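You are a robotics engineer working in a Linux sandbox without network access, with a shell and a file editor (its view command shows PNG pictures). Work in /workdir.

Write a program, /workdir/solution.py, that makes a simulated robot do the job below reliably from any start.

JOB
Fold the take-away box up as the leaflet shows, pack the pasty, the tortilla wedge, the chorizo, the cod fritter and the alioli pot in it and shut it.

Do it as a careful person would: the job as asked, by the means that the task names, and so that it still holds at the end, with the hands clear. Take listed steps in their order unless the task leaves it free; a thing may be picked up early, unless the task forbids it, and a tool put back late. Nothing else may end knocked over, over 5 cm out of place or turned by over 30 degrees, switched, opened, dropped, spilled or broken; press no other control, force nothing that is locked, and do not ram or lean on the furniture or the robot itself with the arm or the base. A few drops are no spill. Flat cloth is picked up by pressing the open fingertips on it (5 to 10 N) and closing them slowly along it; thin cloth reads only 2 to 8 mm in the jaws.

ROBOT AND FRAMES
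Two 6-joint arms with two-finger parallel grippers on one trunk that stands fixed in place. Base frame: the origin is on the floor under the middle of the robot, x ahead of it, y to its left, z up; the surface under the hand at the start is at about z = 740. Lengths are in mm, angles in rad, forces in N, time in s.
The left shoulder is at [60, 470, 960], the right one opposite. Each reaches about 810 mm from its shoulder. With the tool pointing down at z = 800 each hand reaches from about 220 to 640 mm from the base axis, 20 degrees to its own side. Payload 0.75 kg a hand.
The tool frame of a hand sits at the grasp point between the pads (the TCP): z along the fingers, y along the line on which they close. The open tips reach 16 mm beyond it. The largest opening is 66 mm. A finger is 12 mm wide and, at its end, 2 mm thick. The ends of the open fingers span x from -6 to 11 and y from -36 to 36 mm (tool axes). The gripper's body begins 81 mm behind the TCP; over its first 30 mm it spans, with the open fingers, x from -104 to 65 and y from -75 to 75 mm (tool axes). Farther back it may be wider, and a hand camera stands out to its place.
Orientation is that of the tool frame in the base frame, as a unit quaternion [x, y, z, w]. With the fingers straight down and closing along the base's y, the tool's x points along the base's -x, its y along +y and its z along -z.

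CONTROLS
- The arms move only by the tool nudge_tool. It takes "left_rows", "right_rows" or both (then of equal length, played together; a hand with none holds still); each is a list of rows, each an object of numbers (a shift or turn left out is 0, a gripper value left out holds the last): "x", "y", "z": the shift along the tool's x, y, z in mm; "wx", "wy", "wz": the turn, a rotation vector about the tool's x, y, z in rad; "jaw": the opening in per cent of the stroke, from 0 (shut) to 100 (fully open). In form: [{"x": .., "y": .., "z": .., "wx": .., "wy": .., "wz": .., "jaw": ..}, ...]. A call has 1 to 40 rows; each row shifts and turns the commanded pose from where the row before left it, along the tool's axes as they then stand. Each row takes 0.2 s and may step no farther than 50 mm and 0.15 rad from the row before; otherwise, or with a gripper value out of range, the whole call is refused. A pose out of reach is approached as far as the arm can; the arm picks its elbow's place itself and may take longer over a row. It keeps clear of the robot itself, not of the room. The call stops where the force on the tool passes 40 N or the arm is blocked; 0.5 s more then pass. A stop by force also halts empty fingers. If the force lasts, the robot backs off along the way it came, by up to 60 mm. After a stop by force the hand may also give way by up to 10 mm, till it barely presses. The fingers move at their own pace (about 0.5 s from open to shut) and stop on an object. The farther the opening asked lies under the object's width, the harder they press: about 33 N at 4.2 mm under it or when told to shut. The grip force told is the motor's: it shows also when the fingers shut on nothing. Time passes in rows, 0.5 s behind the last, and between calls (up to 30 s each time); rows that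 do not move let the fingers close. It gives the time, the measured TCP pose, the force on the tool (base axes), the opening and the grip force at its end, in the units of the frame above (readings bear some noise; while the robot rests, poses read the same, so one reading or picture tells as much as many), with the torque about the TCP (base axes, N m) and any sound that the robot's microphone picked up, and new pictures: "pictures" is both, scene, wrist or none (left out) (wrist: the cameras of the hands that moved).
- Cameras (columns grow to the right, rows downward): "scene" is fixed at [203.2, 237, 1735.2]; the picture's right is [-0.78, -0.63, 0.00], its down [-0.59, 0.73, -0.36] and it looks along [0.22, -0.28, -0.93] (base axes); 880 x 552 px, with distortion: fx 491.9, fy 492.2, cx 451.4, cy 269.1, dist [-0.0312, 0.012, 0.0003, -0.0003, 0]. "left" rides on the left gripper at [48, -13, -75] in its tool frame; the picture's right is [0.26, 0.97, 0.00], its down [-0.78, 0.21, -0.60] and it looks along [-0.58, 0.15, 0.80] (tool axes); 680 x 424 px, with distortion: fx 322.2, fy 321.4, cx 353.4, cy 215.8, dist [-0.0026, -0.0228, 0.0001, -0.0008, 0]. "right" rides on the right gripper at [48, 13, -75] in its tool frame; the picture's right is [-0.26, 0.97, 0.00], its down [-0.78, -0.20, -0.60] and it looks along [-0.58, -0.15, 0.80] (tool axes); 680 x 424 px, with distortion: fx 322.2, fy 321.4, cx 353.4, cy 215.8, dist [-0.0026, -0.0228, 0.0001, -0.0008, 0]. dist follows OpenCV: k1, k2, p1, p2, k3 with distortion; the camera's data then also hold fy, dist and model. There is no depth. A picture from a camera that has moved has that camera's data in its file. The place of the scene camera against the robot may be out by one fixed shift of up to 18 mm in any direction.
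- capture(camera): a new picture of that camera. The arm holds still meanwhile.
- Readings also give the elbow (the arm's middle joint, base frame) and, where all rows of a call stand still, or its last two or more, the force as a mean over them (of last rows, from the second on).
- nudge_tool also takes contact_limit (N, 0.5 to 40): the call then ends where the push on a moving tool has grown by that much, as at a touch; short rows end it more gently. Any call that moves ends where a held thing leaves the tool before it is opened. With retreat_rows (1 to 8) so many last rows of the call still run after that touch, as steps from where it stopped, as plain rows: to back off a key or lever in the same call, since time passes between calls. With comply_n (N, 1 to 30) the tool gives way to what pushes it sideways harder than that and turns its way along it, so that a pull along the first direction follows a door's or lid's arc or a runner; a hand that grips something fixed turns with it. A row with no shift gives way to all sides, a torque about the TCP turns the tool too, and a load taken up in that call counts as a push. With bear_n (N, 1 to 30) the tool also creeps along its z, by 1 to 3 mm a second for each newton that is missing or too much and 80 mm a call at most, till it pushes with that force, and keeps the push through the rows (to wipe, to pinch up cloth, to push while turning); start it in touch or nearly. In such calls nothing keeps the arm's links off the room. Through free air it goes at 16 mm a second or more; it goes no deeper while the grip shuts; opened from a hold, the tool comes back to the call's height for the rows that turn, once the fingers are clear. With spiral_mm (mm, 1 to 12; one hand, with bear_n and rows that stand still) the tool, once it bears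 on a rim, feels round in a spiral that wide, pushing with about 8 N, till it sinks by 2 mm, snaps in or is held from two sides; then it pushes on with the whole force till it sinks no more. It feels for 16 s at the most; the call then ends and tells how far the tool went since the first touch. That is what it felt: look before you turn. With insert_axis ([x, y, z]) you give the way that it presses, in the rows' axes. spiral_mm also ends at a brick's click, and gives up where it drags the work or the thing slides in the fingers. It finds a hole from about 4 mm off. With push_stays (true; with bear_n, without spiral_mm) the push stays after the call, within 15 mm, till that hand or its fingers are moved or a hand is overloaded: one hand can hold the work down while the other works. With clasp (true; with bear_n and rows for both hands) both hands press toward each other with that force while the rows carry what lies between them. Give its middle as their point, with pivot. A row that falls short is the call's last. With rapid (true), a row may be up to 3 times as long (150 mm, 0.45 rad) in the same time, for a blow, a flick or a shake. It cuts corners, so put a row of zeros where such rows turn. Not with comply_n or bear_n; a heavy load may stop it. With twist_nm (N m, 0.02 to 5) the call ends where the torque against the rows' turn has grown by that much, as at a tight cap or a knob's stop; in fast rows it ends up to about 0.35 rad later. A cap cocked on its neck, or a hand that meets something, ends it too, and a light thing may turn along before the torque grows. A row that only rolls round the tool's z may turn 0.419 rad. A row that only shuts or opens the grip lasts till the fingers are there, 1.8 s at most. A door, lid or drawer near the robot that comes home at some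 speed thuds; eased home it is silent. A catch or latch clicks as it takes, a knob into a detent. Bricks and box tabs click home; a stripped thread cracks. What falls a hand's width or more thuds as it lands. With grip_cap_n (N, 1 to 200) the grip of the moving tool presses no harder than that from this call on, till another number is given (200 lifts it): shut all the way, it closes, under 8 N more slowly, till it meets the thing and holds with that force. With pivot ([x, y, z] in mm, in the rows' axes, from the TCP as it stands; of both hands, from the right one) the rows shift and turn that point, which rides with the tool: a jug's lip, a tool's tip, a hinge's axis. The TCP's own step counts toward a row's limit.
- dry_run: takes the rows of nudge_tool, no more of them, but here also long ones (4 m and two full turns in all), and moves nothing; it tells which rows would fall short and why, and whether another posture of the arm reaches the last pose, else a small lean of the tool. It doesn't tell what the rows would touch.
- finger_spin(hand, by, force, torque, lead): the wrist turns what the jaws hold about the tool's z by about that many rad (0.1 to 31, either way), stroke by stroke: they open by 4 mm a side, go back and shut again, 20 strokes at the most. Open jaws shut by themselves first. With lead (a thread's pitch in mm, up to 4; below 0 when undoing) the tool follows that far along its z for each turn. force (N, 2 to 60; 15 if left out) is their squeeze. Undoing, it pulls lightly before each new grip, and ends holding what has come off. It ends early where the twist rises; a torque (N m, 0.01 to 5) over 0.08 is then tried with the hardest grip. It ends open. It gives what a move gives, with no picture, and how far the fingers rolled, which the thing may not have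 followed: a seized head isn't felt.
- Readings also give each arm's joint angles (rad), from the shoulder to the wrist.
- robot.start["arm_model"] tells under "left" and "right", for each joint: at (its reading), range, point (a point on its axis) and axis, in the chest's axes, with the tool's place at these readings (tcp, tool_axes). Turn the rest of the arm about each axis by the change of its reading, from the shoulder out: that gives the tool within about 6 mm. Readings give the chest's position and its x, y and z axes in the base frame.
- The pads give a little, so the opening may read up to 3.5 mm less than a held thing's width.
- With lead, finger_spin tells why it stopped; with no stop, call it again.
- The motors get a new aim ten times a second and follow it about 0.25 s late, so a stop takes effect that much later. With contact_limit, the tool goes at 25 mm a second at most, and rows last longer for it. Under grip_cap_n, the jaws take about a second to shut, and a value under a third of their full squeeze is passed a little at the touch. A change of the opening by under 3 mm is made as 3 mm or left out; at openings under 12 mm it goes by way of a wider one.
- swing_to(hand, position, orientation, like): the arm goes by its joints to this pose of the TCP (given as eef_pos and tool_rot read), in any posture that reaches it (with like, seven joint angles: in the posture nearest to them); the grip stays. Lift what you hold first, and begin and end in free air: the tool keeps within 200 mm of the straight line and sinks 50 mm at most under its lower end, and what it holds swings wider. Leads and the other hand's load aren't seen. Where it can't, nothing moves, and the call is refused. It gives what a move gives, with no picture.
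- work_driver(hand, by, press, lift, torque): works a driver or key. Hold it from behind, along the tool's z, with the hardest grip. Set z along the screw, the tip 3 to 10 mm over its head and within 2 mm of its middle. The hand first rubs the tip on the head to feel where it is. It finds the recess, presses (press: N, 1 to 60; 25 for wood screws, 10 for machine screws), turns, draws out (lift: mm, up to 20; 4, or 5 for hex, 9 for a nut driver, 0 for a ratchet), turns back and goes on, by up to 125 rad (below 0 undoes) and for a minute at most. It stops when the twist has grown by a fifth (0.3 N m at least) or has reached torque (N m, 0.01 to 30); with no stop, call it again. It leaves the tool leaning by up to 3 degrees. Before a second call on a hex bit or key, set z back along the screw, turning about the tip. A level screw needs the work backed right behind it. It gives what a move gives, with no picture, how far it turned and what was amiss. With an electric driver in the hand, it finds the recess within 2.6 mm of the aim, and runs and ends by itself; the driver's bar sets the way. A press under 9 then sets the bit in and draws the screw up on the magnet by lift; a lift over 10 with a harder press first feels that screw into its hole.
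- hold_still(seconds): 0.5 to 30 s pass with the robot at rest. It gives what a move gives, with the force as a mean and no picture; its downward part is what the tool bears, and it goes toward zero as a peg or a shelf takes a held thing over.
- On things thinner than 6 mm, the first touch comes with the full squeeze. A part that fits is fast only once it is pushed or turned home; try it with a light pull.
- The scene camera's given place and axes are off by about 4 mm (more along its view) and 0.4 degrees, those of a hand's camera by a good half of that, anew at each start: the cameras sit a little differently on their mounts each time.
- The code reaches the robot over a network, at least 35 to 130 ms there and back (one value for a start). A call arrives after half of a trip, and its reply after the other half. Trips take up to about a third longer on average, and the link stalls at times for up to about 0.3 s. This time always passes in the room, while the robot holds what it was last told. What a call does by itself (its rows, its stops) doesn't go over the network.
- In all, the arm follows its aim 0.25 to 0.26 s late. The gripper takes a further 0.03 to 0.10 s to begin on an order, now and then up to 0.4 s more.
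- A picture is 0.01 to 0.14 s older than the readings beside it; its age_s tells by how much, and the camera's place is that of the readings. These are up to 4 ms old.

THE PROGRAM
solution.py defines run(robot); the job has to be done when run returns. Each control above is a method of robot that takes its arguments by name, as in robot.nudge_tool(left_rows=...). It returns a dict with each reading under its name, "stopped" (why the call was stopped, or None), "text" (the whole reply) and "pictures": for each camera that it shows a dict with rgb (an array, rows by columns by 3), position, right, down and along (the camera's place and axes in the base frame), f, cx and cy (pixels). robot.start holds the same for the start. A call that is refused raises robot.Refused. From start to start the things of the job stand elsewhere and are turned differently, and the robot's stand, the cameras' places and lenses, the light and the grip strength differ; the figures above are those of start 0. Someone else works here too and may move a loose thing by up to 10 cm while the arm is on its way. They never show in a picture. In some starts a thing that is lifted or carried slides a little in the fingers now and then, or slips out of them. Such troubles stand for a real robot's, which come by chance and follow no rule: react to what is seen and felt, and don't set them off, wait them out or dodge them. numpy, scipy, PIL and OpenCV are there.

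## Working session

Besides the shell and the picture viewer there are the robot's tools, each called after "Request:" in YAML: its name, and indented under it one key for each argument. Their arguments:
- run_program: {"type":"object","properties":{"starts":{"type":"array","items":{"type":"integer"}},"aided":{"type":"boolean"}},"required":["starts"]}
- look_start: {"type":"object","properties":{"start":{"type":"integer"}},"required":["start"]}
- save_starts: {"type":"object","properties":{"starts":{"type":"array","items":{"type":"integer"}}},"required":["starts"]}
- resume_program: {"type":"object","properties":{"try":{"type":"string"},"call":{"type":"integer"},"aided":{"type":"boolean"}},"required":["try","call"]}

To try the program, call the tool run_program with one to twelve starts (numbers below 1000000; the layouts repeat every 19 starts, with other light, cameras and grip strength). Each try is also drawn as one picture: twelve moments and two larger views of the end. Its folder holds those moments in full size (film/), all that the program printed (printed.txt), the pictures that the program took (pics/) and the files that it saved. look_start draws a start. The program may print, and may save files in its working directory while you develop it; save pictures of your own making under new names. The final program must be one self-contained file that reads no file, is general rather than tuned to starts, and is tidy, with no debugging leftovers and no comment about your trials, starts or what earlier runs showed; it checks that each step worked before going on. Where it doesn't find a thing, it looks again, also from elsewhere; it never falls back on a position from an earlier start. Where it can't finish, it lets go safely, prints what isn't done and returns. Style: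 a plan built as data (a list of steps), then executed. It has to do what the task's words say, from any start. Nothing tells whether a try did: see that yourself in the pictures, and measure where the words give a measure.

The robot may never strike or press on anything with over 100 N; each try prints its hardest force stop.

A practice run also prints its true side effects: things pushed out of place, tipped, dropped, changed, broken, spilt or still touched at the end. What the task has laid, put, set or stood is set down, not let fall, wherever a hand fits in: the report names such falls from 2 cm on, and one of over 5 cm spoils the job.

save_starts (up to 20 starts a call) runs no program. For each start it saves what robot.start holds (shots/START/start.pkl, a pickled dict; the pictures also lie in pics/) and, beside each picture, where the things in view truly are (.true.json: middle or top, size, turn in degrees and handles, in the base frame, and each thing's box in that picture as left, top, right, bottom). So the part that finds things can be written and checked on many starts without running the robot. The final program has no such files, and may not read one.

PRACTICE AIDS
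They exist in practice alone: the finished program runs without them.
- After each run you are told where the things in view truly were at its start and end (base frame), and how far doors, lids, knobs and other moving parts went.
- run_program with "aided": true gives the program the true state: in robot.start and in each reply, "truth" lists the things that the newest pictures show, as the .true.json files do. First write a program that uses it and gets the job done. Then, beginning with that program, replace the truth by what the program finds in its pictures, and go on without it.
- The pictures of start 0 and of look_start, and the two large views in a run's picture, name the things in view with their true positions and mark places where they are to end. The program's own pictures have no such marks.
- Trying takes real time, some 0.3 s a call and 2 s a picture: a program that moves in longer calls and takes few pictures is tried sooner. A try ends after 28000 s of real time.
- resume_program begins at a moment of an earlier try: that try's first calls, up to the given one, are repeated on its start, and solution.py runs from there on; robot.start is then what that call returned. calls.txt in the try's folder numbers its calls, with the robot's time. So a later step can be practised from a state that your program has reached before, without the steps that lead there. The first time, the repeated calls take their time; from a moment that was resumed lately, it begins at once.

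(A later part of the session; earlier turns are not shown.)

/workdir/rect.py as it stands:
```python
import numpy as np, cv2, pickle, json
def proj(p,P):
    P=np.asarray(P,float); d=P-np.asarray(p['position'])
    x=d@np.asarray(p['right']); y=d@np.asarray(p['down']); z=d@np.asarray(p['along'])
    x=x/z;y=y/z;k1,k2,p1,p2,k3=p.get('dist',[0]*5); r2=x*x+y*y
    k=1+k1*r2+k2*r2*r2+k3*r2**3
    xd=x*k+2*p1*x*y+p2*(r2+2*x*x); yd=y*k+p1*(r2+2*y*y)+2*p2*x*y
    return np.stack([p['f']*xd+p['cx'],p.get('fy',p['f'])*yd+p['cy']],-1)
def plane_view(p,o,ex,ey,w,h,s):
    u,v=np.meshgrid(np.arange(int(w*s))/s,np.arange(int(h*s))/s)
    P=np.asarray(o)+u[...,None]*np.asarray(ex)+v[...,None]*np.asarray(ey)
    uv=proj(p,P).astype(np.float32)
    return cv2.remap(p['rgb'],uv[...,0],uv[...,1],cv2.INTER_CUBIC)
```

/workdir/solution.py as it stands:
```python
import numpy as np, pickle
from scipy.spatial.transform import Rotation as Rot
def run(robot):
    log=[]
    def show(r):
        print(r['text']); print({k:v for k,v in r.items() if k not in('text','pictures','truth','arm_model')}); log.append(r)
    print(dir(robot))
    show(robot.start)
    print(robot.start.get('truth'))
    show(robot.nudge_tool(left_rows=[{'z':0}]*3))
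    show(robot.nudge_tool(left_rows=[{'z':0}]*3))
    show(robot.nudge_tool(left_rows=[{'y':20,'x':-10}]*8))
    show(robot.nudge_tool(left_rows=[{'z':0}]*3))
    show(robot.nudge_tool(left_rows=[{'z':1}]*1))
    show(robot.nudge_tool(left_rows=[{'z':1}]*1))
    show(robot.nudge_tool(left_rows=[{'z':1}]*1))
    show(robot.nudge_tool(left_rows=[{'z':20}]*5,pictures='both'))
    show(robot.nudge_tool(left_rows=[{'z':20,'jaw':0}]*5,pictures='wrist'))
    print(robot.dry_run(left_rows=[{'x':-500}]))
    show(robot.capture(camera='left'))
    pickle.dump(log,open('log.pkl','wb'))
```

View /workdir/view/a.png

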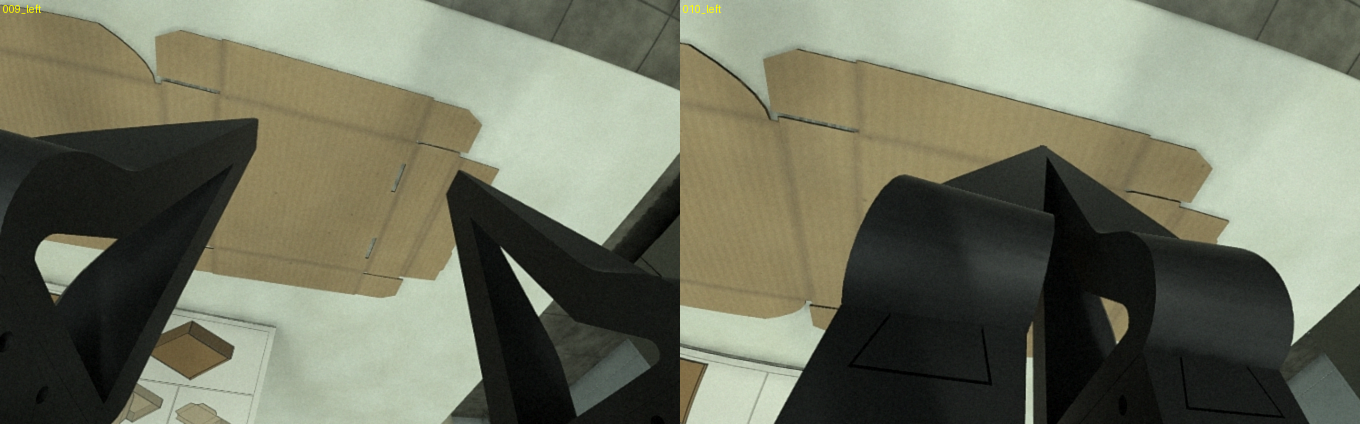

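```bash
cd /workdir; mkdir -p dev; cat > dev/kin.py <<'E'
import numpy as np, pickle
from scipy.spatial.transform import Rotation as Rot
EX,EY,EZ=np.eye(3)
def rot(v): return Rot.from_rotvec(np.asarray(v,float)).as_matrix()
def rotvec(R): return Rot.from_matrix(R).as_rotvec()
def unit(v): v=np.asarray(v,float); return v/np.linalg.norm(v)
def Rx(a): c,s=np.cos(a),np.sin(a); return np.array([[1,0,0],[0,c,-s],[0,s,c]])
def Ry(a): c,s=np.cos(a),np.sin(a); return np.array([[c,0,s],[0,1,0],[-s,0,c]])
def Rz(a): c,s=np.cos(a),np.sin(a); return np.array([[c,-s,0],[s,c,0],[0,0,1]])
def frame(z,y):
    z=unit(z); y=unit(np.asarray(y,float)-z*np.dot(y,z)); return np.stack([np.cross(y,z),y,z],1)
SH={'left':np.array([60.,470,960]),'right':np.array([60.,-470,960])}
SGN={'left':np.array([-1,1,1,-1,1,-1.]),'right':np.ones(6)}
LIM=np.array([[-3.054,3.054],[-1.815,1.2217],[0.035,3.107],[-3.054,3.054],[-1.8326,2.199],[-3.054,3.054]])
UP=np.array([59.55,0,300.]); FORE=300.; HAND=199.7
def fk(h,q,full=False):
    R1=Rz(q[0]); R2=R1@Ry(q[1]); e=SH[h]+R2@UP; R3=R2@Ry(q[2]); w=e+R3[:,2]*FORE
    R4=R3@Rz(q[3]); R5=R4@Ry(q[4]); R6=R5@Rz(q[5]); p=w+R6[:,2]*HAND
    if full: return p,R6,[SH[h],SH[h],e,w,w,w],[EZ,R1[:,1],R1[:,1],R3[:,2],R4[:,1],R5[:,2]]
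    return p,R6
def jac(h,q):
    p,R,P,A=fk(h,q,True)
    return np.array([np.r_[np.cross(a,p-o),a] for o,a in zip(P,A)]).T
def wrap(a): return (a+np.pi)%(2*np.pi)-np.pi
def ik(h,p,R,flip=False):
    w=p-R[:,2]*HAND-SH[h]; q0=np.arctan2(w[1],w[0]); r=np.hypot(w[0],w[1]); L=np.linalg.norm(UP); a0=np.arctan2(UP[0],UP[2])
    c=(w@w-L*L-FORE**2)/(2*L*FORE)
    if abs(c)>1: return None
    b=np.arccos(c); q1=np.arctan2(r,w[2])-np.arctan2(FORE*np.sin(b),L+FORE*np.cos(b))-a0; q2=b+a0
    M=(Rz(q0)@Ry(q1+q2)).T@R
    q4=np.arccos(np.clip(M[2,2],-1,1)); q3=np.arctan2(M[1,2],M[0,2]); q5=np.arctan2(M[2,1],-M[2,0])
    if flip: q3,q4,q5=wrap(q3+np.pi),-q4,wrap(q5+np.pi)
    return np.array([q0,q1,q2,q3,q4,q5])
def margin(q): return -9 if q is None else min((q-LIM[:,0]).min(),(LIM[:,1]-q).min())
def qread(h,r): return np.array(r[h+'_joint angles'])[[0,1,3,4,5,6]]*SGN[h]
def pread(h,r): return np.array(r[h+'_eef_pos']),Rot.from_quat(r[h+'_tool_rot']).as_matrix()
def q7(h,q): q=q*SGN[h]; return [float(x) for x in (q[0],q[1],0,q[2],q[3],q[4],q[5])]
def tool(az,tilt,roll):
    """fingers lean by tilt from straight down toward azimuth az; roll = azimuth of the tool's y before leaning"""
    R0=frame(-EZ,[np.cos(roll),np.sin(roll),0]); return rot(np.array([np.sin(az),-np.cos(az),0])*tilt)@R0
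class Mover:
    def __init__(s,robot):
        s.robot=robot; s.last=robot.start; s.cmd={h:pread(h,robot.start) for h in SH}; s.log=[]
    def note(s,r,tag):
        s.last=r; s.log.append(dict(r=r,cmd=dict(s.cmd),tag=tag)); return r
    def rows(s,h,way,step=25,turn=0.1):
        p,R=s.cmd[h]; out=[]
        for w in way:
            P,Q=np.asarray(w[0],float),w[1]; v=rotvec(R.T@Q); n=max(1,int(np.ceil(max(np.linalg.norm(P-p)/step,np.linalg.norm(v)/turn))))
            d=(P-p)/n
            for i in range(n):
                l=R.T@d; row=dict(zip(('x','y','z','wx','wy','wz'),map(float,np.r_[l,v/n])))
                if len(w)>2 and w[2] is not None: row['jaw']=float(np.clip(w[2]/0.66,0,100))
                p=p+d; R=R@rot(v/n); out.append((row,(p,R)))
        return out
    def go(s,h,way,step=25,turn=0.1,tag='',pictures=None,**kw):
        rows=s.rows(h,way,step,turn)
        for i in range(0,len(rows),40):
            part=rows[i:i+40]; k=dict(kw)
            if pictures and i+40>=len(rows): k['pictures']=pictures
            r=s.robot.nudge_tool(**{h+'_rows':[a for a,b in part]},**k); s.cmd[h]=part[-1][1]
            if r['stopped']:
                print('STOP',tag,r['stopped']); s.cmd[h]=pread(h,r); return s.note(r,tag)
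            s.note(r,tag)
        return r
    def swing(s,h,p,R,flip=False,tag='swing'):
        q=ik(h,np.asarray(p,float),R,flip)
        r=s.robot.swing_to(hand=h,position=[float(x) for x in p],orientation=[float(x) for x in Rot.from_matrix(R).as_quat()],like=q7(h,q))
        s.cmd[h]=(np.asarray(p,float),R); return s.note(r,tag)
    def save(s): pickle.dump(s.log,open('log.pkl','wb'))
E
cd dev; python3 - <<'E'
from kin import *
for s in [0,5]:
  d=pickle.load(open(f'../shots/{s}/start.pkl','rb'))
  for h in SH:
    q=qread(h,d); p,R=fk(h,q); P,Q=pread(h,d); print(h,p-P,rotvec(R.T@Q),ik(h,P,Q)-q)
L=pickle.load(open('../runs/003_start1/log.pkl','rb'))
for r in L[3:10:3]:
    h='left'; q=qread(h,r); p,R=fk(h,q); P,Q=pread(h,r); print(h,p-P,rotvec(R.T@Q),ik(h,P,Q)-q)
print(L[-1].keys())
E
cat > e_cal.py <<'E'
def run(robot):
    m=Mover(robot); D=np.radians
    b=[t for t in robot.start['truth'] if t['name']=='take-away box'][0]; c=np.array(b['centre']); 
    rng=np.random.default_rng(int(c[0]+c[1]))
    try:
      for h,n in (('left',26),('right',12)):
        m.swing(h,*m.cmd[h])
        k=0
        while k<n:
            tgt=c+[rng.uniform(-100,60),rng.uniform(-250,150) if h=='left' else rng.uniform(-380,-200),0]
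            R=tool(rng.uniform(-3.14,3.14),D(rng.uniform(0,50)),D(90)+rng.uniform(-2.2,2.2))
            look=R@unit([-0.3,0.1*(1 if h=='left' else -1),0.95]); dist=rng.uniform(90,200)
            if look[2]>-0.6: continue
            p=tgt-look*dist/-look[2]; q=ik(h,p,R)
            if margin(q)<0.15 or q[2]<0.5 or abs(q[4])<0.35 or abs(q[3])>1.8: continue
            pts=[p+R@np.array(a) for a in ([-110,0,-80],[-110,0,-150],[0,75,-80],[0,-75,-80],[0,0,16])]
            if max(a[0]-0.5*(a[2]-740) for a in pts)>c[0]+110 or min(a[0] for a in pts)<230: continue
            ok=True; p0,R0=m.cmd[h]; qp=ik(h,p0,R0)
            for t in np.linspace(0,1,30):
                qq=ik(h,p0+(p-p0)*t,R0@rot(rotvec(R0.T@R)*t))
                if margin(qq)<0.1 or abs(qq-qp).max()>0.3: ok=False;break
                qp=qq
            if not ok: continue
            m.go(h,[(p,R,66)],step=35,turn=0.14,pictures='wrist',tag=f'cal {h}'); k+=1
        if h=='left': m.go(h,[([330,420,1000],tool(0,0,D(90)))],pictures='both')
    finally: m.save()
E
cat > ../build.sh <<'E'
#!/bin/bash
cd /workdir/dev; cat "$@" | grep -v "^from \(kin\|vis\|box\|lib\) import" > ../solution.py
E
chmod +x ../build.sh; ../build.sh kin.py e_cal.py
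```

```text
left [0.23189956 0.15890398 0.21478406] [-0.00064729 -0.00020381  0.00099577] [-7.80087267e-04  4.27282197e-04  3.50634146e-05  4.79453953e-04
  1.21015148e-05  3.02100598e-04]
right [-0.15890447  0.25120837 -0.02197981] [5.33254147e-04 1.64844491e-05 1.00370222e-03] [-0.00041438  0.00041236 -0.00067187 -0.0005226   0.00040285  0.00064282]
left [-0.12306323  0.2097211   0.11511842] [-9.86946198e-06 -2.35091892e-03  9.83509092e-04] [-0.00084175 -0.00012889  0.00057542  0.00187936 -0.00183961  0.00011005]
right [-0.16725402 -0.75732233 -0.07712811] [-0.00266503 -0.00189084  0.00017066] [ 8.25068494e-04 -8.78589664e-05 -1.77452004e-04  8.82799185e-04
 -2.88333474e-03  9.23606117e-04]
left [ 0.12908345  0.36261859 -0.09677646] [-0.00043947 -0.00074781 -0.00112401] [-1.46439127e-03  1.22149597e-04 -4.77071440e-04  7.52831924e-04
 -6.84907338e-06 -2.53566478e-03]
left [0.02645592 0.28727122 0.03137592] [ 0.00010897 -0.00158117 -0.00111479] [-0.00114675 -0.0004305   0.00059683  0.00078769 -0.00152651 -0.00220935]
left [0.15094735 0.43158188 0.02520476] [ 0.00219923  0.00023715 -0.00031184] [-0.00014685 -0.00018919  0.00037582 -0.0023533  -0.00124013  0.0008657 ]
dict_keys(['stopped', 'text', 'taken', 'truth', 'pictures'])
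```

Request:
run_program:
  starts: [0,13,16]
  aided: true

```text
start 0: the program ran to its end; ended at 110 s after 41 calls; force stops 0; side effects: none; picture: runs/004_start0/film.png
truly, at the start (base frame, mm): take-away box middle [458.0, 229.0, 741.0], turned 180.0 degrees; pasty middle [328.0, -305.0, 754.0], turned -86.0 degrees; take-away box inside top [458.0, 227.0, 743.0], turned 180.0 degrees; tortilla wedge middle [390.0, -305.0, 757.0], turned -90.0 degrees; chorizo middle [452.0, -305.0, 756.0], turned -96.0 degrees; cod fritter middle [510.0, -305.0, 758.0], turned -82.0 degrees; alioli pot middle [572.0, -305.0, 759.0], turned -90.0 degrees; black order tray middle [450.0, -305.0, 746.0], turned -90.0 degrees; take-away box right back ear middle [338.0, 104.0, 741.0], turned to 0.0 degrees (shut 90.0, open 0.0); take-away box right lid wing middle [347.0, -20.0, 741.0], turned to 0.0 degrees (shut 90.0, open 0.0); take-away box lid flap middle [458.0, -133.0, 741.0], turned to 0.0 degrees (shut 90.0, open 0.0); take-away box back wall middle [458.0, 103.0, 741.0], turned to -0.0 degrees (shut 90.0, open 0.0); take-away box lid middle [458.0, -17.0, 741.0], turned to 0.0 degrees (shut 90.0, open 0.0); take-away box right side middle [338.0, 229.0, 741.0], turned to 0.0 degrees (shut 90.0, open 0.0); take-away box left lid wing middle [569.0, -21.0, 741.0], turned to 0.0 degrees (shut 90.0, open 0.0); take-away box left back ear middle [578.0, 104.0, 741.0], turned to 0.0 degrees (shut 90.0, open 0.0)
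truly, at the end (base frame, mm): take-away box middle [458.0, 229.0, 741.0], turned 180.0 degrees; pasty middle [328.0, -305.0, 754.0], turned -86.0 degrees; take-away box inside top [458.0, 227.0, 743.0], turned 180.0 degrees; tortilla wedge middle [390.0, -305.0, 757.0], turned -90.0 degrees; cod fritter middle [510.0, -305.0, 758.0], turned -82.0 degrees; alioli pot middle [572.0, -305.0, 759.0], turned -90.0 degrees; take-away box right lid wing middle [347.0, -20.0, 741.0], turned to 0.0 degrees (shut 90.0, open 0.0); take-away box lid flap middle [458.0, -133.0, 741.0], turned to 0.0 degrees (shut 90.0, open 0.0); take-away box lid middle [458.0, -17.0, 741.0], turned to 0.0 degrees (shut 90.0, open 0.0); take-away box right back ear middle [338.0, 104.0, 741.0], turned to 0.0 degrees (shut 90.0, open 0.0); black order tray middle [450.0, -305.0, 746.0], turned -90.0 degrees; take-away box left lid wing middle [569.0, -21.0, 741.0], turned to 0.0 degrees (shut 90.0, open 0.0); take-away box back wall middle [458.0, 103.0, 741.0], turned to -0.0 degrees (shut 90.0, open 0.0); take-away box right front ear middle [338.0, 357.0, 741.0], turned to -0.0 degrees (shut 90.0, open 0.0); take-away box inner wall middle [459.0, 409.0, 741.0], turned to 0.0 degrees (shut 90.0, open 0.0); take-away box wall top middle [459.0, 382.0, 741.0], turned to -0.0 degrees (shut 90.0, open 0.0)
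truly, parts that move: take-away box right back ear turns from 90 (shut) to 0 (open) degrees: 0 at the start, 0 to 0 on the way, 0 at the end; take-away box right lid wing turns from 90 (shut) to 0 (open) degrees: 0 at the start, 0 to 0 on the way, 0 at the end; take-away box lid flap turns from 90 (shut) to 0 (open) degrees: 0 at the start, 0 to 0 on the way, 0 at the end; take-away box back wall turns from 90 (shut) to 0 (open) degrees: -0 at the start, -0 to -0 on the way, -0 at the end; take-away box lid turns from 90 (shut) to 0 (open) degrees: 0 at the start, 0 to 0 on the way, 0 at the end; take-away box right side turns from 90 (shut) to 0 (open) degrees: 0 at the start, 0 to 0 on the way, 0 at the end; take-away box left lid wing turns from 90 (shut) to 0 (open) degrees: 0 at the start, 0 to 0 on the way, 0 at the end; take-away box left back ear turns from 90 (shut) to 0 (open) degrees: 0 at the start, 0 to 0 on the way, 0 at the end

start 13: the program ran to its end; ended at 110 s after 41 calls; force stops 0; side effects: none; picture: runs/004_start13/film.png
truly, at the start (base frame, mm): take-away box middle [492.0, 364.0, 741.0], turned -175.0 degrees; pasty middle [328.0, -155.0, 754.0], turned -86.0 degrees; take-away box inside top [492.0, 362.0, 743.0], turned -175.0 degrees; tortilla wedge middle [390.0, -155.0, 757.0], turned -90.0 degrees; chorizo middle [452.0, -155.0, 756.0], turned -96.0 degrees; cod fritter middle [510.0, -155.0, 758.0], turned -82.0 degrees; alioli pot middle [572.0, -155.0, 759.0], turned -90.0 degrees; take-away box right lid wing middle [402.0, 106.0, 741.0], turned to 0.0 degrees (shut 90.0, open 0.0); take-away box right back ear middle [382.0, 229.0, 741.0], turned to 0.0 degrees (shut 90.0, open 0.0); take-away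 box lid middle [512.0, 118.0, 741.0], turned to 0.0 degrees (shut 90.0, open 0.0); take-away box back wall middle [502.0, 238.0, 741.0], turned to -0.0 degrees (shut 90.0, open 0.0); black order tray middle [450.0, -155.0, 746.0], turned -90.0 degrees; take-away box right side middle [371.0, 354.0, 741.0], turned to 0.0 degrees (shut 90.0, open 0.0); take-away box lid flap middle [522.0, 3.0, 741.0], turned to 0.0 degrees (shut 90.0, open 0.0); take-away box left lid wing middle [623.0, 124.0, 741.0], turned to 0.0 degrees (shut 90.0, open 0.0); take-away box left back ear middle [622.0, 249.0, 741.0], turned to 0.0 degrees (shut 90.0, open 0.0)
truly, at the end (base frame, mm): take-away box middle [492.0, 364.0, 741.0], turned -175.0 degrees; pasty middle [328.0, -155.0, 754.0], turned -86.0 degrees; take-away box inside top [492.0, 362.0, 743.0], turned -175.0 degrees; tortilla wedge middle [390.0, -155.0, 757.0], turned -90.0 degrees; chorizo middle [452.0, -155.0, 756.0], turned -96.0 degrees; cod fritter middle [510.0, -155.0, 758.0], turned -82.0 degrees; alioli pot middle [572.0, -155.0, 759.0], turned -90.0 degrees; take-away box lid flap middle [522.0, 3.0, 741.0], turned to 0.0 degrees (shut 90.0, open 0.0); black order tray middle [450.0, -155.0, 746.0], turned -90.0 degrees; take-away box right lid wing middle [402.0, 106.0, 741.0], turned to 0.0 degrees (shut 90.0, open 0.0); take-away box lid middle [512.0, 118.0, 741.0], turned to 0.0 degrees (shut 90.0, open 0.0); take-away box right front ear middle [361.0, 481.0, 741.0], turned to -0.0 degrees (shut 90.0, open 0.0); take-away box right side middle [371.0, 354.0, 741.0], turned to 0.0 degrees (shut 90.0, open 0.0); take-away box left lid wing middle [623.0, 124.0, 741.0], turned to 0.0 degrees (shut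 90.0, open 0.0); take-away box front wall middle [481.0, 489.0, 741.0], turned to -0.0 degrees (shut 90.0, open 0.0); take-away box wall top middle [479.0, 516.0, 741.0], turned to -0.0 degrees (shut 90.0, open 0.0)
truly, parts that move: take-away box right lid wing turns from 90 (shut) to 0 (open) degrees: 0 at the start, 0 to 0 on the way, 0 at the end; take-away box right back ear turns from 90 (shut) to 0 (open) degrees: 0 at the start, 0 to 0 on the way, 0 at the end; take-away box lid turns from 90 (shut) to 0 (open) degrees: 0 at the start, 0 to 0 on the way, 0 at the end; take-away box back wall turns from 90 (shut) to 0 (open) degrees: -0 at the start, -0 to -0 on the way, -0 at the end; take-away box right side turns from 90 (shut) to 0 (open) degrees: 0 at the start, 0 to 0 on the way, 0 at the end; take-away box lid flap turns from 90 (shut) to 0 (open) degrees: 0 at the start, 0 to 0 on the way, 0 at the end; take-away box left lid wing turns from 90 (shut) to 0 (open) degrees: 0 at the start, 0 to 0 on the way, 0 at the end; take-away box left back ear turns from 90 (shut) to 0 (open) degrees: 0 at the start, 0 to 0 on the way, 0 at the end

start 16: the program ran to its end; ended at 110 s after 41 calls; force stops 0; side effects: none; picture: runs/004_start16/film.png
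truly, at the start (base frame, mm): take-away box middle [419.0, 214.0, 741.0], turned 169.0 degrees; pasty middle [278.0, -305.0, 754.0], turned -86.0 degrees; take-away box inside top [419.0, 212.0, 743.0], turned 169.0 degrees; tortilla wedge middle [340.0, -305.0, 757.0], turned -90.0 degrees; chorizo middle [402.0, -305.0, 756.0], turned -96.0 degrees; cod fritter middle [460.0, -305.0, 758.0], turned -82.0 degrees; alioli pot middle [522.0, -305.0, 759.0], turned -90.0 degrees; black order tray middle [400.0, -305.0, 746.0], turned -90.0 degrees; take-away box back wall middle [396.0, 90.0, 741.0], turned to -0.0 degrees (shut 90.0, open 0.0); take-away box lid middle [374.0, -29.0, 741.0], turned to 0.0 degrees (shut 90.0, open 0.0); take-away box right back ear middle [278.0, 113.0, 741.0], turned to 0.0 degrees (shut 90.0, open 0.0); take-away box right lid wing middle [265.0, -11.0, 741.0], turned to 0.0 degrees (shut 90.0, open 0.0); take-away box left back ear middle [515.0, 68.0, 741.0], turned to 0.0 degrees (shut 90.0, open 0.0); take-away box left lid wing middle [483.0, -52.0, 741.0], turned to 0.0 degrees (shut 90.0, open 0.0); take-away box lid flap middle [353.0, -143.0, 741.0], turned to 0.0 degrees (shut 90.0, open 0.0); take-away box right side middle [301.0, 236.0, 741.0], turned to 0.0 degrees (shut 90.0, open 0.0)
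truly, at the end (base frame, mm): take-away box middle [419.0, 214.0, 741.0], turned 169.0 degrees; pasty middle [278.0, -305.0, 754.0], turned -86.0 degrees; take-away box inside top [419.0, 212.0, 743.0], turned 169.0 degrees; tortilla wedge middle [340.0, -305.0, 757.0], turned -90.0 degrees; chorizo middle [402.0, -305.0, 756.0], turned -96.0 degrees; cod fritter middle [460.0, -305.0, 758.0], turned -82.0 degrees; alioli pot middle [522.0, -305.0, 759.0], turned -90.0 degrees; take-away box lid middle [374.0, -29.0, 741.0], turned to 0.0 degrees (shut 90.0, open 0.0); take-away box right lid wing middle [265.0, -11.0, 741.0], turned to 0.0 degrees (shut 90.0, open 0.0); take-away box lid flap middle [353.0, -143.0, 741.0], turned to 0.0 degrees (shut 90.0, open 0.0); take-away box back wall middle [396.0, 90.0, 741.0], turned to -0.0 degrees (shut 90.0, open 0.0); take-away box left lid wing middle [483.0, -52.0, 741.0], turned to 0.0 degrees (shut 90.0, open 0.0); take-away box right back ear middle [278.0, 113.0, 741.0], turned to 0.0 degrees (shut 90.0, open 0.0); take-away box right front ear middle [324.0, 361.0, 741.0], turned to -0.0 degrees (shut 90.0, open 0.0); take-away box left back ear middle [515.0, 68.0, 741.0], turned to 0.0 degrees (shut 90.0, open 0.0); take-away box inner wall middle [453.0, 391.0, 741.0], turned to 0.0 degrees (shut 90.0, open 0.0)
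truly, parts that move: take-away box back wall turns from 90 (shut) to 0 (open) degrees: -0 at the start, -0 to -0 on the way, -0 at the end; take-away box lid turns from 90 (shut) to 0 (open) degrees: 0 at the start, 0 to 0 on the way, 0 at the end; take-away box right back ear turns from 90 (shut) to 0 (open) degrees: 0 at the start, 0 to 0 on the way, 0 at the end; take-away box right lid wing turns from 90 (shut) to 0 (open) degrees: 0 at the start, 0 to 0 on the way, 0 at the end; take-away box left back ear turns from 90 (shut) to 0 (open) degrees: 0 at the start, 0 to 0 on the way, 0 at the end; take-away box left lid wing turns from 90 (shut) to 0 (open) degrees: 0 at the start, 0 to 0 on the way, 0 at the end; take-away box lid flap turns from 90 (shut) to 0 (open) degrees: 0 at the start, 0 to 0 on the way, 0 at the end; take-away box right side turns from 90 (shut) to 0 (open) degrees: 0 at the start, 0 to 0 on the way, 0 at the end
```

```bash
cd /workdir/dev; cat > cal1.py <<'E'
import sys; sys.path.insert(0,'/workdir')
from kin import *
import cv2
from rect import proj, plane_view
from scipy.optimize import least_squares
from scipy.ndimage import map_coordinates
HALF=[(0,203),(37,203),(38,206),(70,206),(71,203),(91,203),(93,150),(97,149.5),(97,102),(99,102),(99,158),(133,158),(143,138),(143,100),(144.5,100),(144.5,-100),(143,-100),(143,-134),(133,-154),(99,-154),(99,-102),(96.5,-102),(96.5,-149.5),(92,-154),(105,-160.5),(116,-171),(132,-198),(132,-321),(94,-336),(94,-342.5),(89,-342.5),(76,-382.5),(0,-382.5)]
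def outline(half=HALF,step=6):
    P=[];N=[];I=[]
    for sx in (1,-1):
        for k,(a,b) in enumerate(zip(half[:-1],half[1:])):
            a=np.array(a,float);b=np.array(b,float);L=np.linalg.norm(b-a)
            if L<15 or (abs(a[0]-98)<2.1 and abs(b[0]-98)<2.1): continue
            d=(b-a)/L; n=np.array([-d[1],d[0]])
            for t in np.arange(3,L-2,step):
                p=a+d*t; P.append([p[0]*sx,p[1],0]); N.append([n[0]*sx,n[1],0]); I.append(k)
    return np.array(P),np.array(N),np.array(I)
def camof(p):
    R=np.stack([p['right'],p['down'],p['along']],1); u,s,v=np.linalg.svd(R); return np.array(p['position'],float),u@v
def withpose(p,c,R):
    q=dict(p); q.update(position=c,right=R[:,0],down=R[:,1],along=R[:,2]); return q
def fit(p,Bc,BR,half=HALF,T=3.0):
    P0,N0,I=outline(half); P=P0@BR.T+Bc; N=N0@BR.T
    c,R=camof(p); img=p['rgb'].astype(np.float32); H,W=img.shape[:2]
    blue=cv2.GaussianBlur(img[...,2],(0,0),0.7); sm=cv2.GaussianBlur(img,(0,0),1.2); chroma=(sm[...,0]-sm[...,2])/(sm.sum(2)+1); lum=sm.mean(2)
    top=np.percentile(lum,95)
    for rng,sc in ((45,10),(30,6),(15,3),(8,1.5),(4,0.7),(3,0.4)):
        q=withpose(p,c,R); face=((c-P)*N).sum(1)>0; Q=P+EZ*np.where(face,0,T)[:,None]
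        uv=proj(q,Q); tg=proj(q,Q+np.cross(EZ,N))-uv; n=np.stack([tg[:,1],-tg[:,0]],1); n/=np.linalg.norm(n,axis=1)[:,None]; n*=np.sign(((proj(q,Q+N)-uv)*n).sum(1))[:,None]
        d=(Q-c)@R; ok=(d[:,2]>20)&(np.hypot(d[:,0],d[:,1])<1.4*d[:,2])
        s=np.arange(-rng,rng+.01,0.5); S=uv[:,None]+n[:,None]*s[None,:,None]
        def at(im,o): X=S+n[:,None]*o; return map_coordinates(im,[X[...,1],X[...,0]],order=1,cval=np.nan)
        g=at(blue,.7)-at(blue,-.7); good=(at(chroma,-5)-at(chroma,4)>0.06)&(at(lum,-5)>0.3*top)&(at(lum,4)>0.45*top)
        g=np.where(good&np.isfinite(g),g,0); gg=g*(1-0.5*np.abs(s)/rng); k=np.clip(gg.argmax(1),1,len(s)-2); r=np.arange(len(k))
        a,b,e=g[r,k-1],g[r,k],g[r,k+1]; ok&=(b>0.06*top)&(a>0)&(e>0)
        off=s[k]+0.5*np.clip(0.5*(a-e)/np.minimum(a-2*b+e,-1e-6),-1,1); tgt=uv+n*off[:,None]
        if ok.sum()<25: return None
        f=lambda x:np.r_[((proj(withpose(p,c+x[:3],rot(x[3:]/200)@R),Q[ok])-tgt[ok])*n[ok]).sum(1)]
        o=least_squares(lambda x:np.r_[f(x),x*0.02*sc],np.zeros(6),loss='cauchy',f_scale=sc); x=o.x; res=f(x); c=c+x[:3]; R=rot(x[3:]/200)@R
    scale=np.abs(((proj(q,Q+N)-uv)*n).sum(1))
    J=o.jac[:-6]; cov=np.linalg.inv(J.T@J+1e-9*np.eye(6))
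    return dict(c=c,R=R,res=res,mm=-res/scale[ok],seg=I[ok],face=face[ok],n=ok.sum(),cov=cov,Q=Q[ok],tgt=tgt[ok],nn=n[ok],P0=P0[ok],N0=N0[ok])
def load(run):
    L=pickle.load(open(f'/workdir/runs/{run}/log.pkl','rb'))
    b=[t for t in L[0]['r']['truth'] if t['name']=='take-away box'][0]
    return L,np.r_[b['centre'][:2],740.],Rz(np.radians(b['yaw']-180))
if __name__=='__main__':
    out={}; segs={}; acc=0;wt=0
    for run in ['004_start0','004_start13','004_start16']:
        L,Bc,BR=load(run); out[run]=[]
        for e in L:
            if not e['tag'].startswith('cal'): continue
            h=e['tag'][4:]; p=e['r']['pictures'][h]; F=fit(p,Bc,BR)
            if F is None: continue
            c,R=camof(p); F.update(h=h,q=qread(h,e['r']),c0=c,R0=R,e={k:v for k,v in e['r'].items() if k!='pictures'},cmd=e['cmd'][h]); out[run].append(F)
            if run=='004_start0': print(h,F['n'],np.median(abs(F['res'])).round(2),(F['c']-c).round(1),np.degrees(rotvec(F['R']@R.T)).round(1),np.sqrt(np.diag(F['cov']))[:3].round(1))
            if np.median(abs(F['res']))<0.6 and F['n']>80:
                for k,v,f in zip(F['seg'],F['mm'],F['face']): segs.setdefault((k,f),[]).append(v)
                q=withpose(p,F['c'],F['R']); X,Y=BR[:,0],BR[:,1]
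                im=plane_view(q,Bc+3*EZ+160*X+220*Y,-Y,-X,620,320,2.5).astype(float); w=(im.mean(2)>60)*1.0; w=cv2.erode(w,np.ones((3,3)))
                u,v=np.meshgrid(np.arange(1550)/2.5,np.arange(800)/2.5); d=Bc+160*X+220*Y-u[...,None]*Y-v[...,None]*X-F['c']; dd=np.linalg.norm(d,axis=2)
                w*=((d@F['R'][:,2])>0.6*dd)*(200/dd)**4*(abs(d[...,2])/dd)**4
                acc=acc+im*w[...,None]; wt=wt+w
    for k in sorted({k for k,f in segs}): print(HALF[k],HALF[k+1],[(round(float(np.median(segs[(k,f)])),2),len(segs[(k,f)])) for f in (False,True) if (k,f) in segs])
    pickle.dump(out,open('cal1.pkl','wb'))
    im=(acc/(wt[...,None]+1e-9)).astype(np.uint8).copy()
    for sx in (1,-1): cv2.polylines(im,[np.array([[(220-y)*2.5*16,(160-sx*x)*2.5*16] for x,y in HALF],np.int32)],False,(255,0,0),1,cv2.LINE_AA,4) if sx==1 else 0
    cv2.imwrite('../view/a.png',im[...,::-1])
E
python3 cal1.py
```

```text
left 82 0.11 [ 6.2 -2.   8.1] [-0.5  1.9  2.5] [4.  2.6 3.2]
left 153 0.11 [1.6 1.9 5.6] [-1.3  1.   2.5] [0.4 0.5 0.8]
left 127 0.11 [ 0.9 -0.4  4.7] [-0.8  1.   2.6] [0.5 0.6 0.7]
left 136 0.1 [0.1 0.1 3.7] [-0.8  0.5  2.6] [0.5 0.8 0.5]
left 122 0.1 [-1.9  0.3  3.3] [-1.3  1.1  2.2] [1.3 1.2 0.7]
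left 125 0.09 [-1.2  0.8  4.4] [-0.5  0.9  2.3] [1.4 0.9 1. ]
left 128 0.13 [1.5 3.7 4.5] [-0.4  1.2  1.8] [1.1 1.4 0.8]
left 90 0.11 [ 3.6 -4.2  6.1] [-0.5  0.7  2.9] [2.6 3.  2.2]
left 118 0.09 [-0.4 -0.6  4.3] [-0.9  0.4  2.6] [0.8 1.6 1.4]
left 76 0.12 [-3.  -0.9  0.5] [-0.   0.1  2.2] [4.4 2.7 2.3]
left 149 0.12 [ 1.5 -0.5  6.3] [-0.7  0.8  2.5] [0.7 0.7 1.8]
left 159 0.09 [-1.6  0.9  3.7] [-0.8  0.8  2.3] [1.2 0.3 1.2]
left 76 0.07 [-4.9  1.4  4.2] [-0.7 -0.3  2.4] [5.3 1.5 1.7]
left 91 0.18 [-0.4  1.1  4.1] [-1.   1.2  2.3] [1.4 0.4 0.5]
left 160 0.09 [ 1.1 -0.5  3.3] [-0.8  0.9  2.3] [0.5 0.6 0.7]
left 79 0.13 [ 1.7 -0.1  4. ] [0.1 0.4 2.2] [1.4 1.5 0.6]
left 144 0.08 [-2.9  0.6  2.1] [-1.2  0.3  2.5] [1.8 0.5 0.7]
left 62 0.09 [5.5 2.3 5.5] [-0.5  1.8  1.8] [4.1 2.5 2.5]
left 66 0.1 [-3.7 -2.   6.4] [-0.2  0.3  2.7] [4.6 4.8 0.9]
left 88 0.14 [ 5.8 -2.1  7.1] [-0.1  1.4  2.7] [2.4 1.7 1.8]
left 145 0.07 [-2.6  0.9  2.1] [-1.3  0.6  2.4] [1.3 0.3 0.5]
left 101 0.11 [-1.4  2.3  3.2] [-1.6  1.2  2.2] [1.1 0.5 1. ]
left 122 0.17 [2.2 1.6 6. ] [-0.7  0.8  2.2] [1.  0.7 0.7]
left 172 0.11 [-2.1  0.2  1.9] [-1.6  0.5  2.5] [0.7 0.5 0.6]
left 117 0.19 [1.9 3.5 4.8] [-0.8  0.9  2.4] [1.7 0.8 0.6]
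left 81 0.12 [ 2.8 -3.6  5.3] [-0.7  0.7  2.8] [3.5 3.2 1.9]
right 77 0.19 [ 2.   0.2 -2.7] [ 0.3  0.4 -2.7] [3.  2.3 1.4]
right 62 0.2 [14.6  5.2  7.8] [ 0.3  4.2 -3.7] [3.5 1.5 1.4]
right 144 0.12 [-1.2  0.3 -5.9] [ 1.   0.2 -2.7] [0.4 1.1 1.1]
right 157 0.1 [-4.   1.9 -2.7] [ 1.1  1.  -3.5] [0.9 0.3 0.8]
right 107 0.12 [ 1.5  4.1 -3. ] [ 0.6  0.7 -3.2] [0.6 0.5 1. ]
right 53 0.09 [ 6.4  5.2 -1.3] [ 0.5  1.7 -4.1] [5.4 5.7 3.5]
right 59 0.22 [-3.2 -0.2 -4.8] [ 0.8 -1.2 -2.2] [7.4 4.7 5.3]
right 49 0.12 [ 2.7 -3.  -5.5] [-0.  -0.  -3.1] [5.4 3.1 3.5]
right 72 0.17 [11.6  2.   3.1] [ 0.2  2.7 -2.8] [3.4 1.7 0.8]
right 181 0.12 [-3.   3.3  3.1] [ 0.2  1.3 -3.1] [1.2 0.4 0.9]
right 65 0.26 [7.  3.5 1.2] [ 0.2  1.7 -3.2] [4.9 4.2 1.4]
right 154 0.16 [-4.   3.1 -1.1] [ 0.4  1.4 -3.5] [0.6 0.4 0.9]
(0, 203) (37, 203) [(-0.04, 312), (-0.03, 19)]
(38, 206) (70, 206) [(-0.1, 248), (0.01, 15)]
(71, 203) (91, 203) [(-0.04, 158), (0.01, 9)]
(91, 203) (93, 150) [(0.45, 415), (0.47, 118)]
(99, 158) (133, 158) [(0.23, 293), (0.47, 17)]
(133, 158) (143, 138) [(-0.11, 174), (-0.18, 6)]
(143, 138) (143, 100) [(-0.34, 319), (-0.25, 52)]
(144.5, 100) (144.5, -100) [(0.04, 2477), (0.06, 282)]
(143, -100) (143, -134) [(-0.3, 400), (-0.33, 47)]
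(143, -134) (133, -154) [(-0.24, 218), (-0.33, 48)]
(133, -154) (99, -154) [(-0.04, 252), (-0.05, 137)]
(105, -160.5) (116, -171) [(-0.08, 89), (-0.01, 50)]
(116, -171) (132, -198) [(-0.18, 315), (-0.18, 143)]
(132, -198) (132, -321) [(0.06, 1381), (0.04, 221)]
(132, -321) (94, -336) [(-0.1, 333), (-0.1, 93)]
(89, -342.5) (76, -382.5) [(-0.85, 410), (-0.7, 76)]
(76, -382.5) (0, -382.5) [(0.15, 666), (0.09, 176)]/workdir/rect.py:12: RuntimeWarning: overflow encountered in cast
  uv=proj(p,P).astype(np.float32)
```

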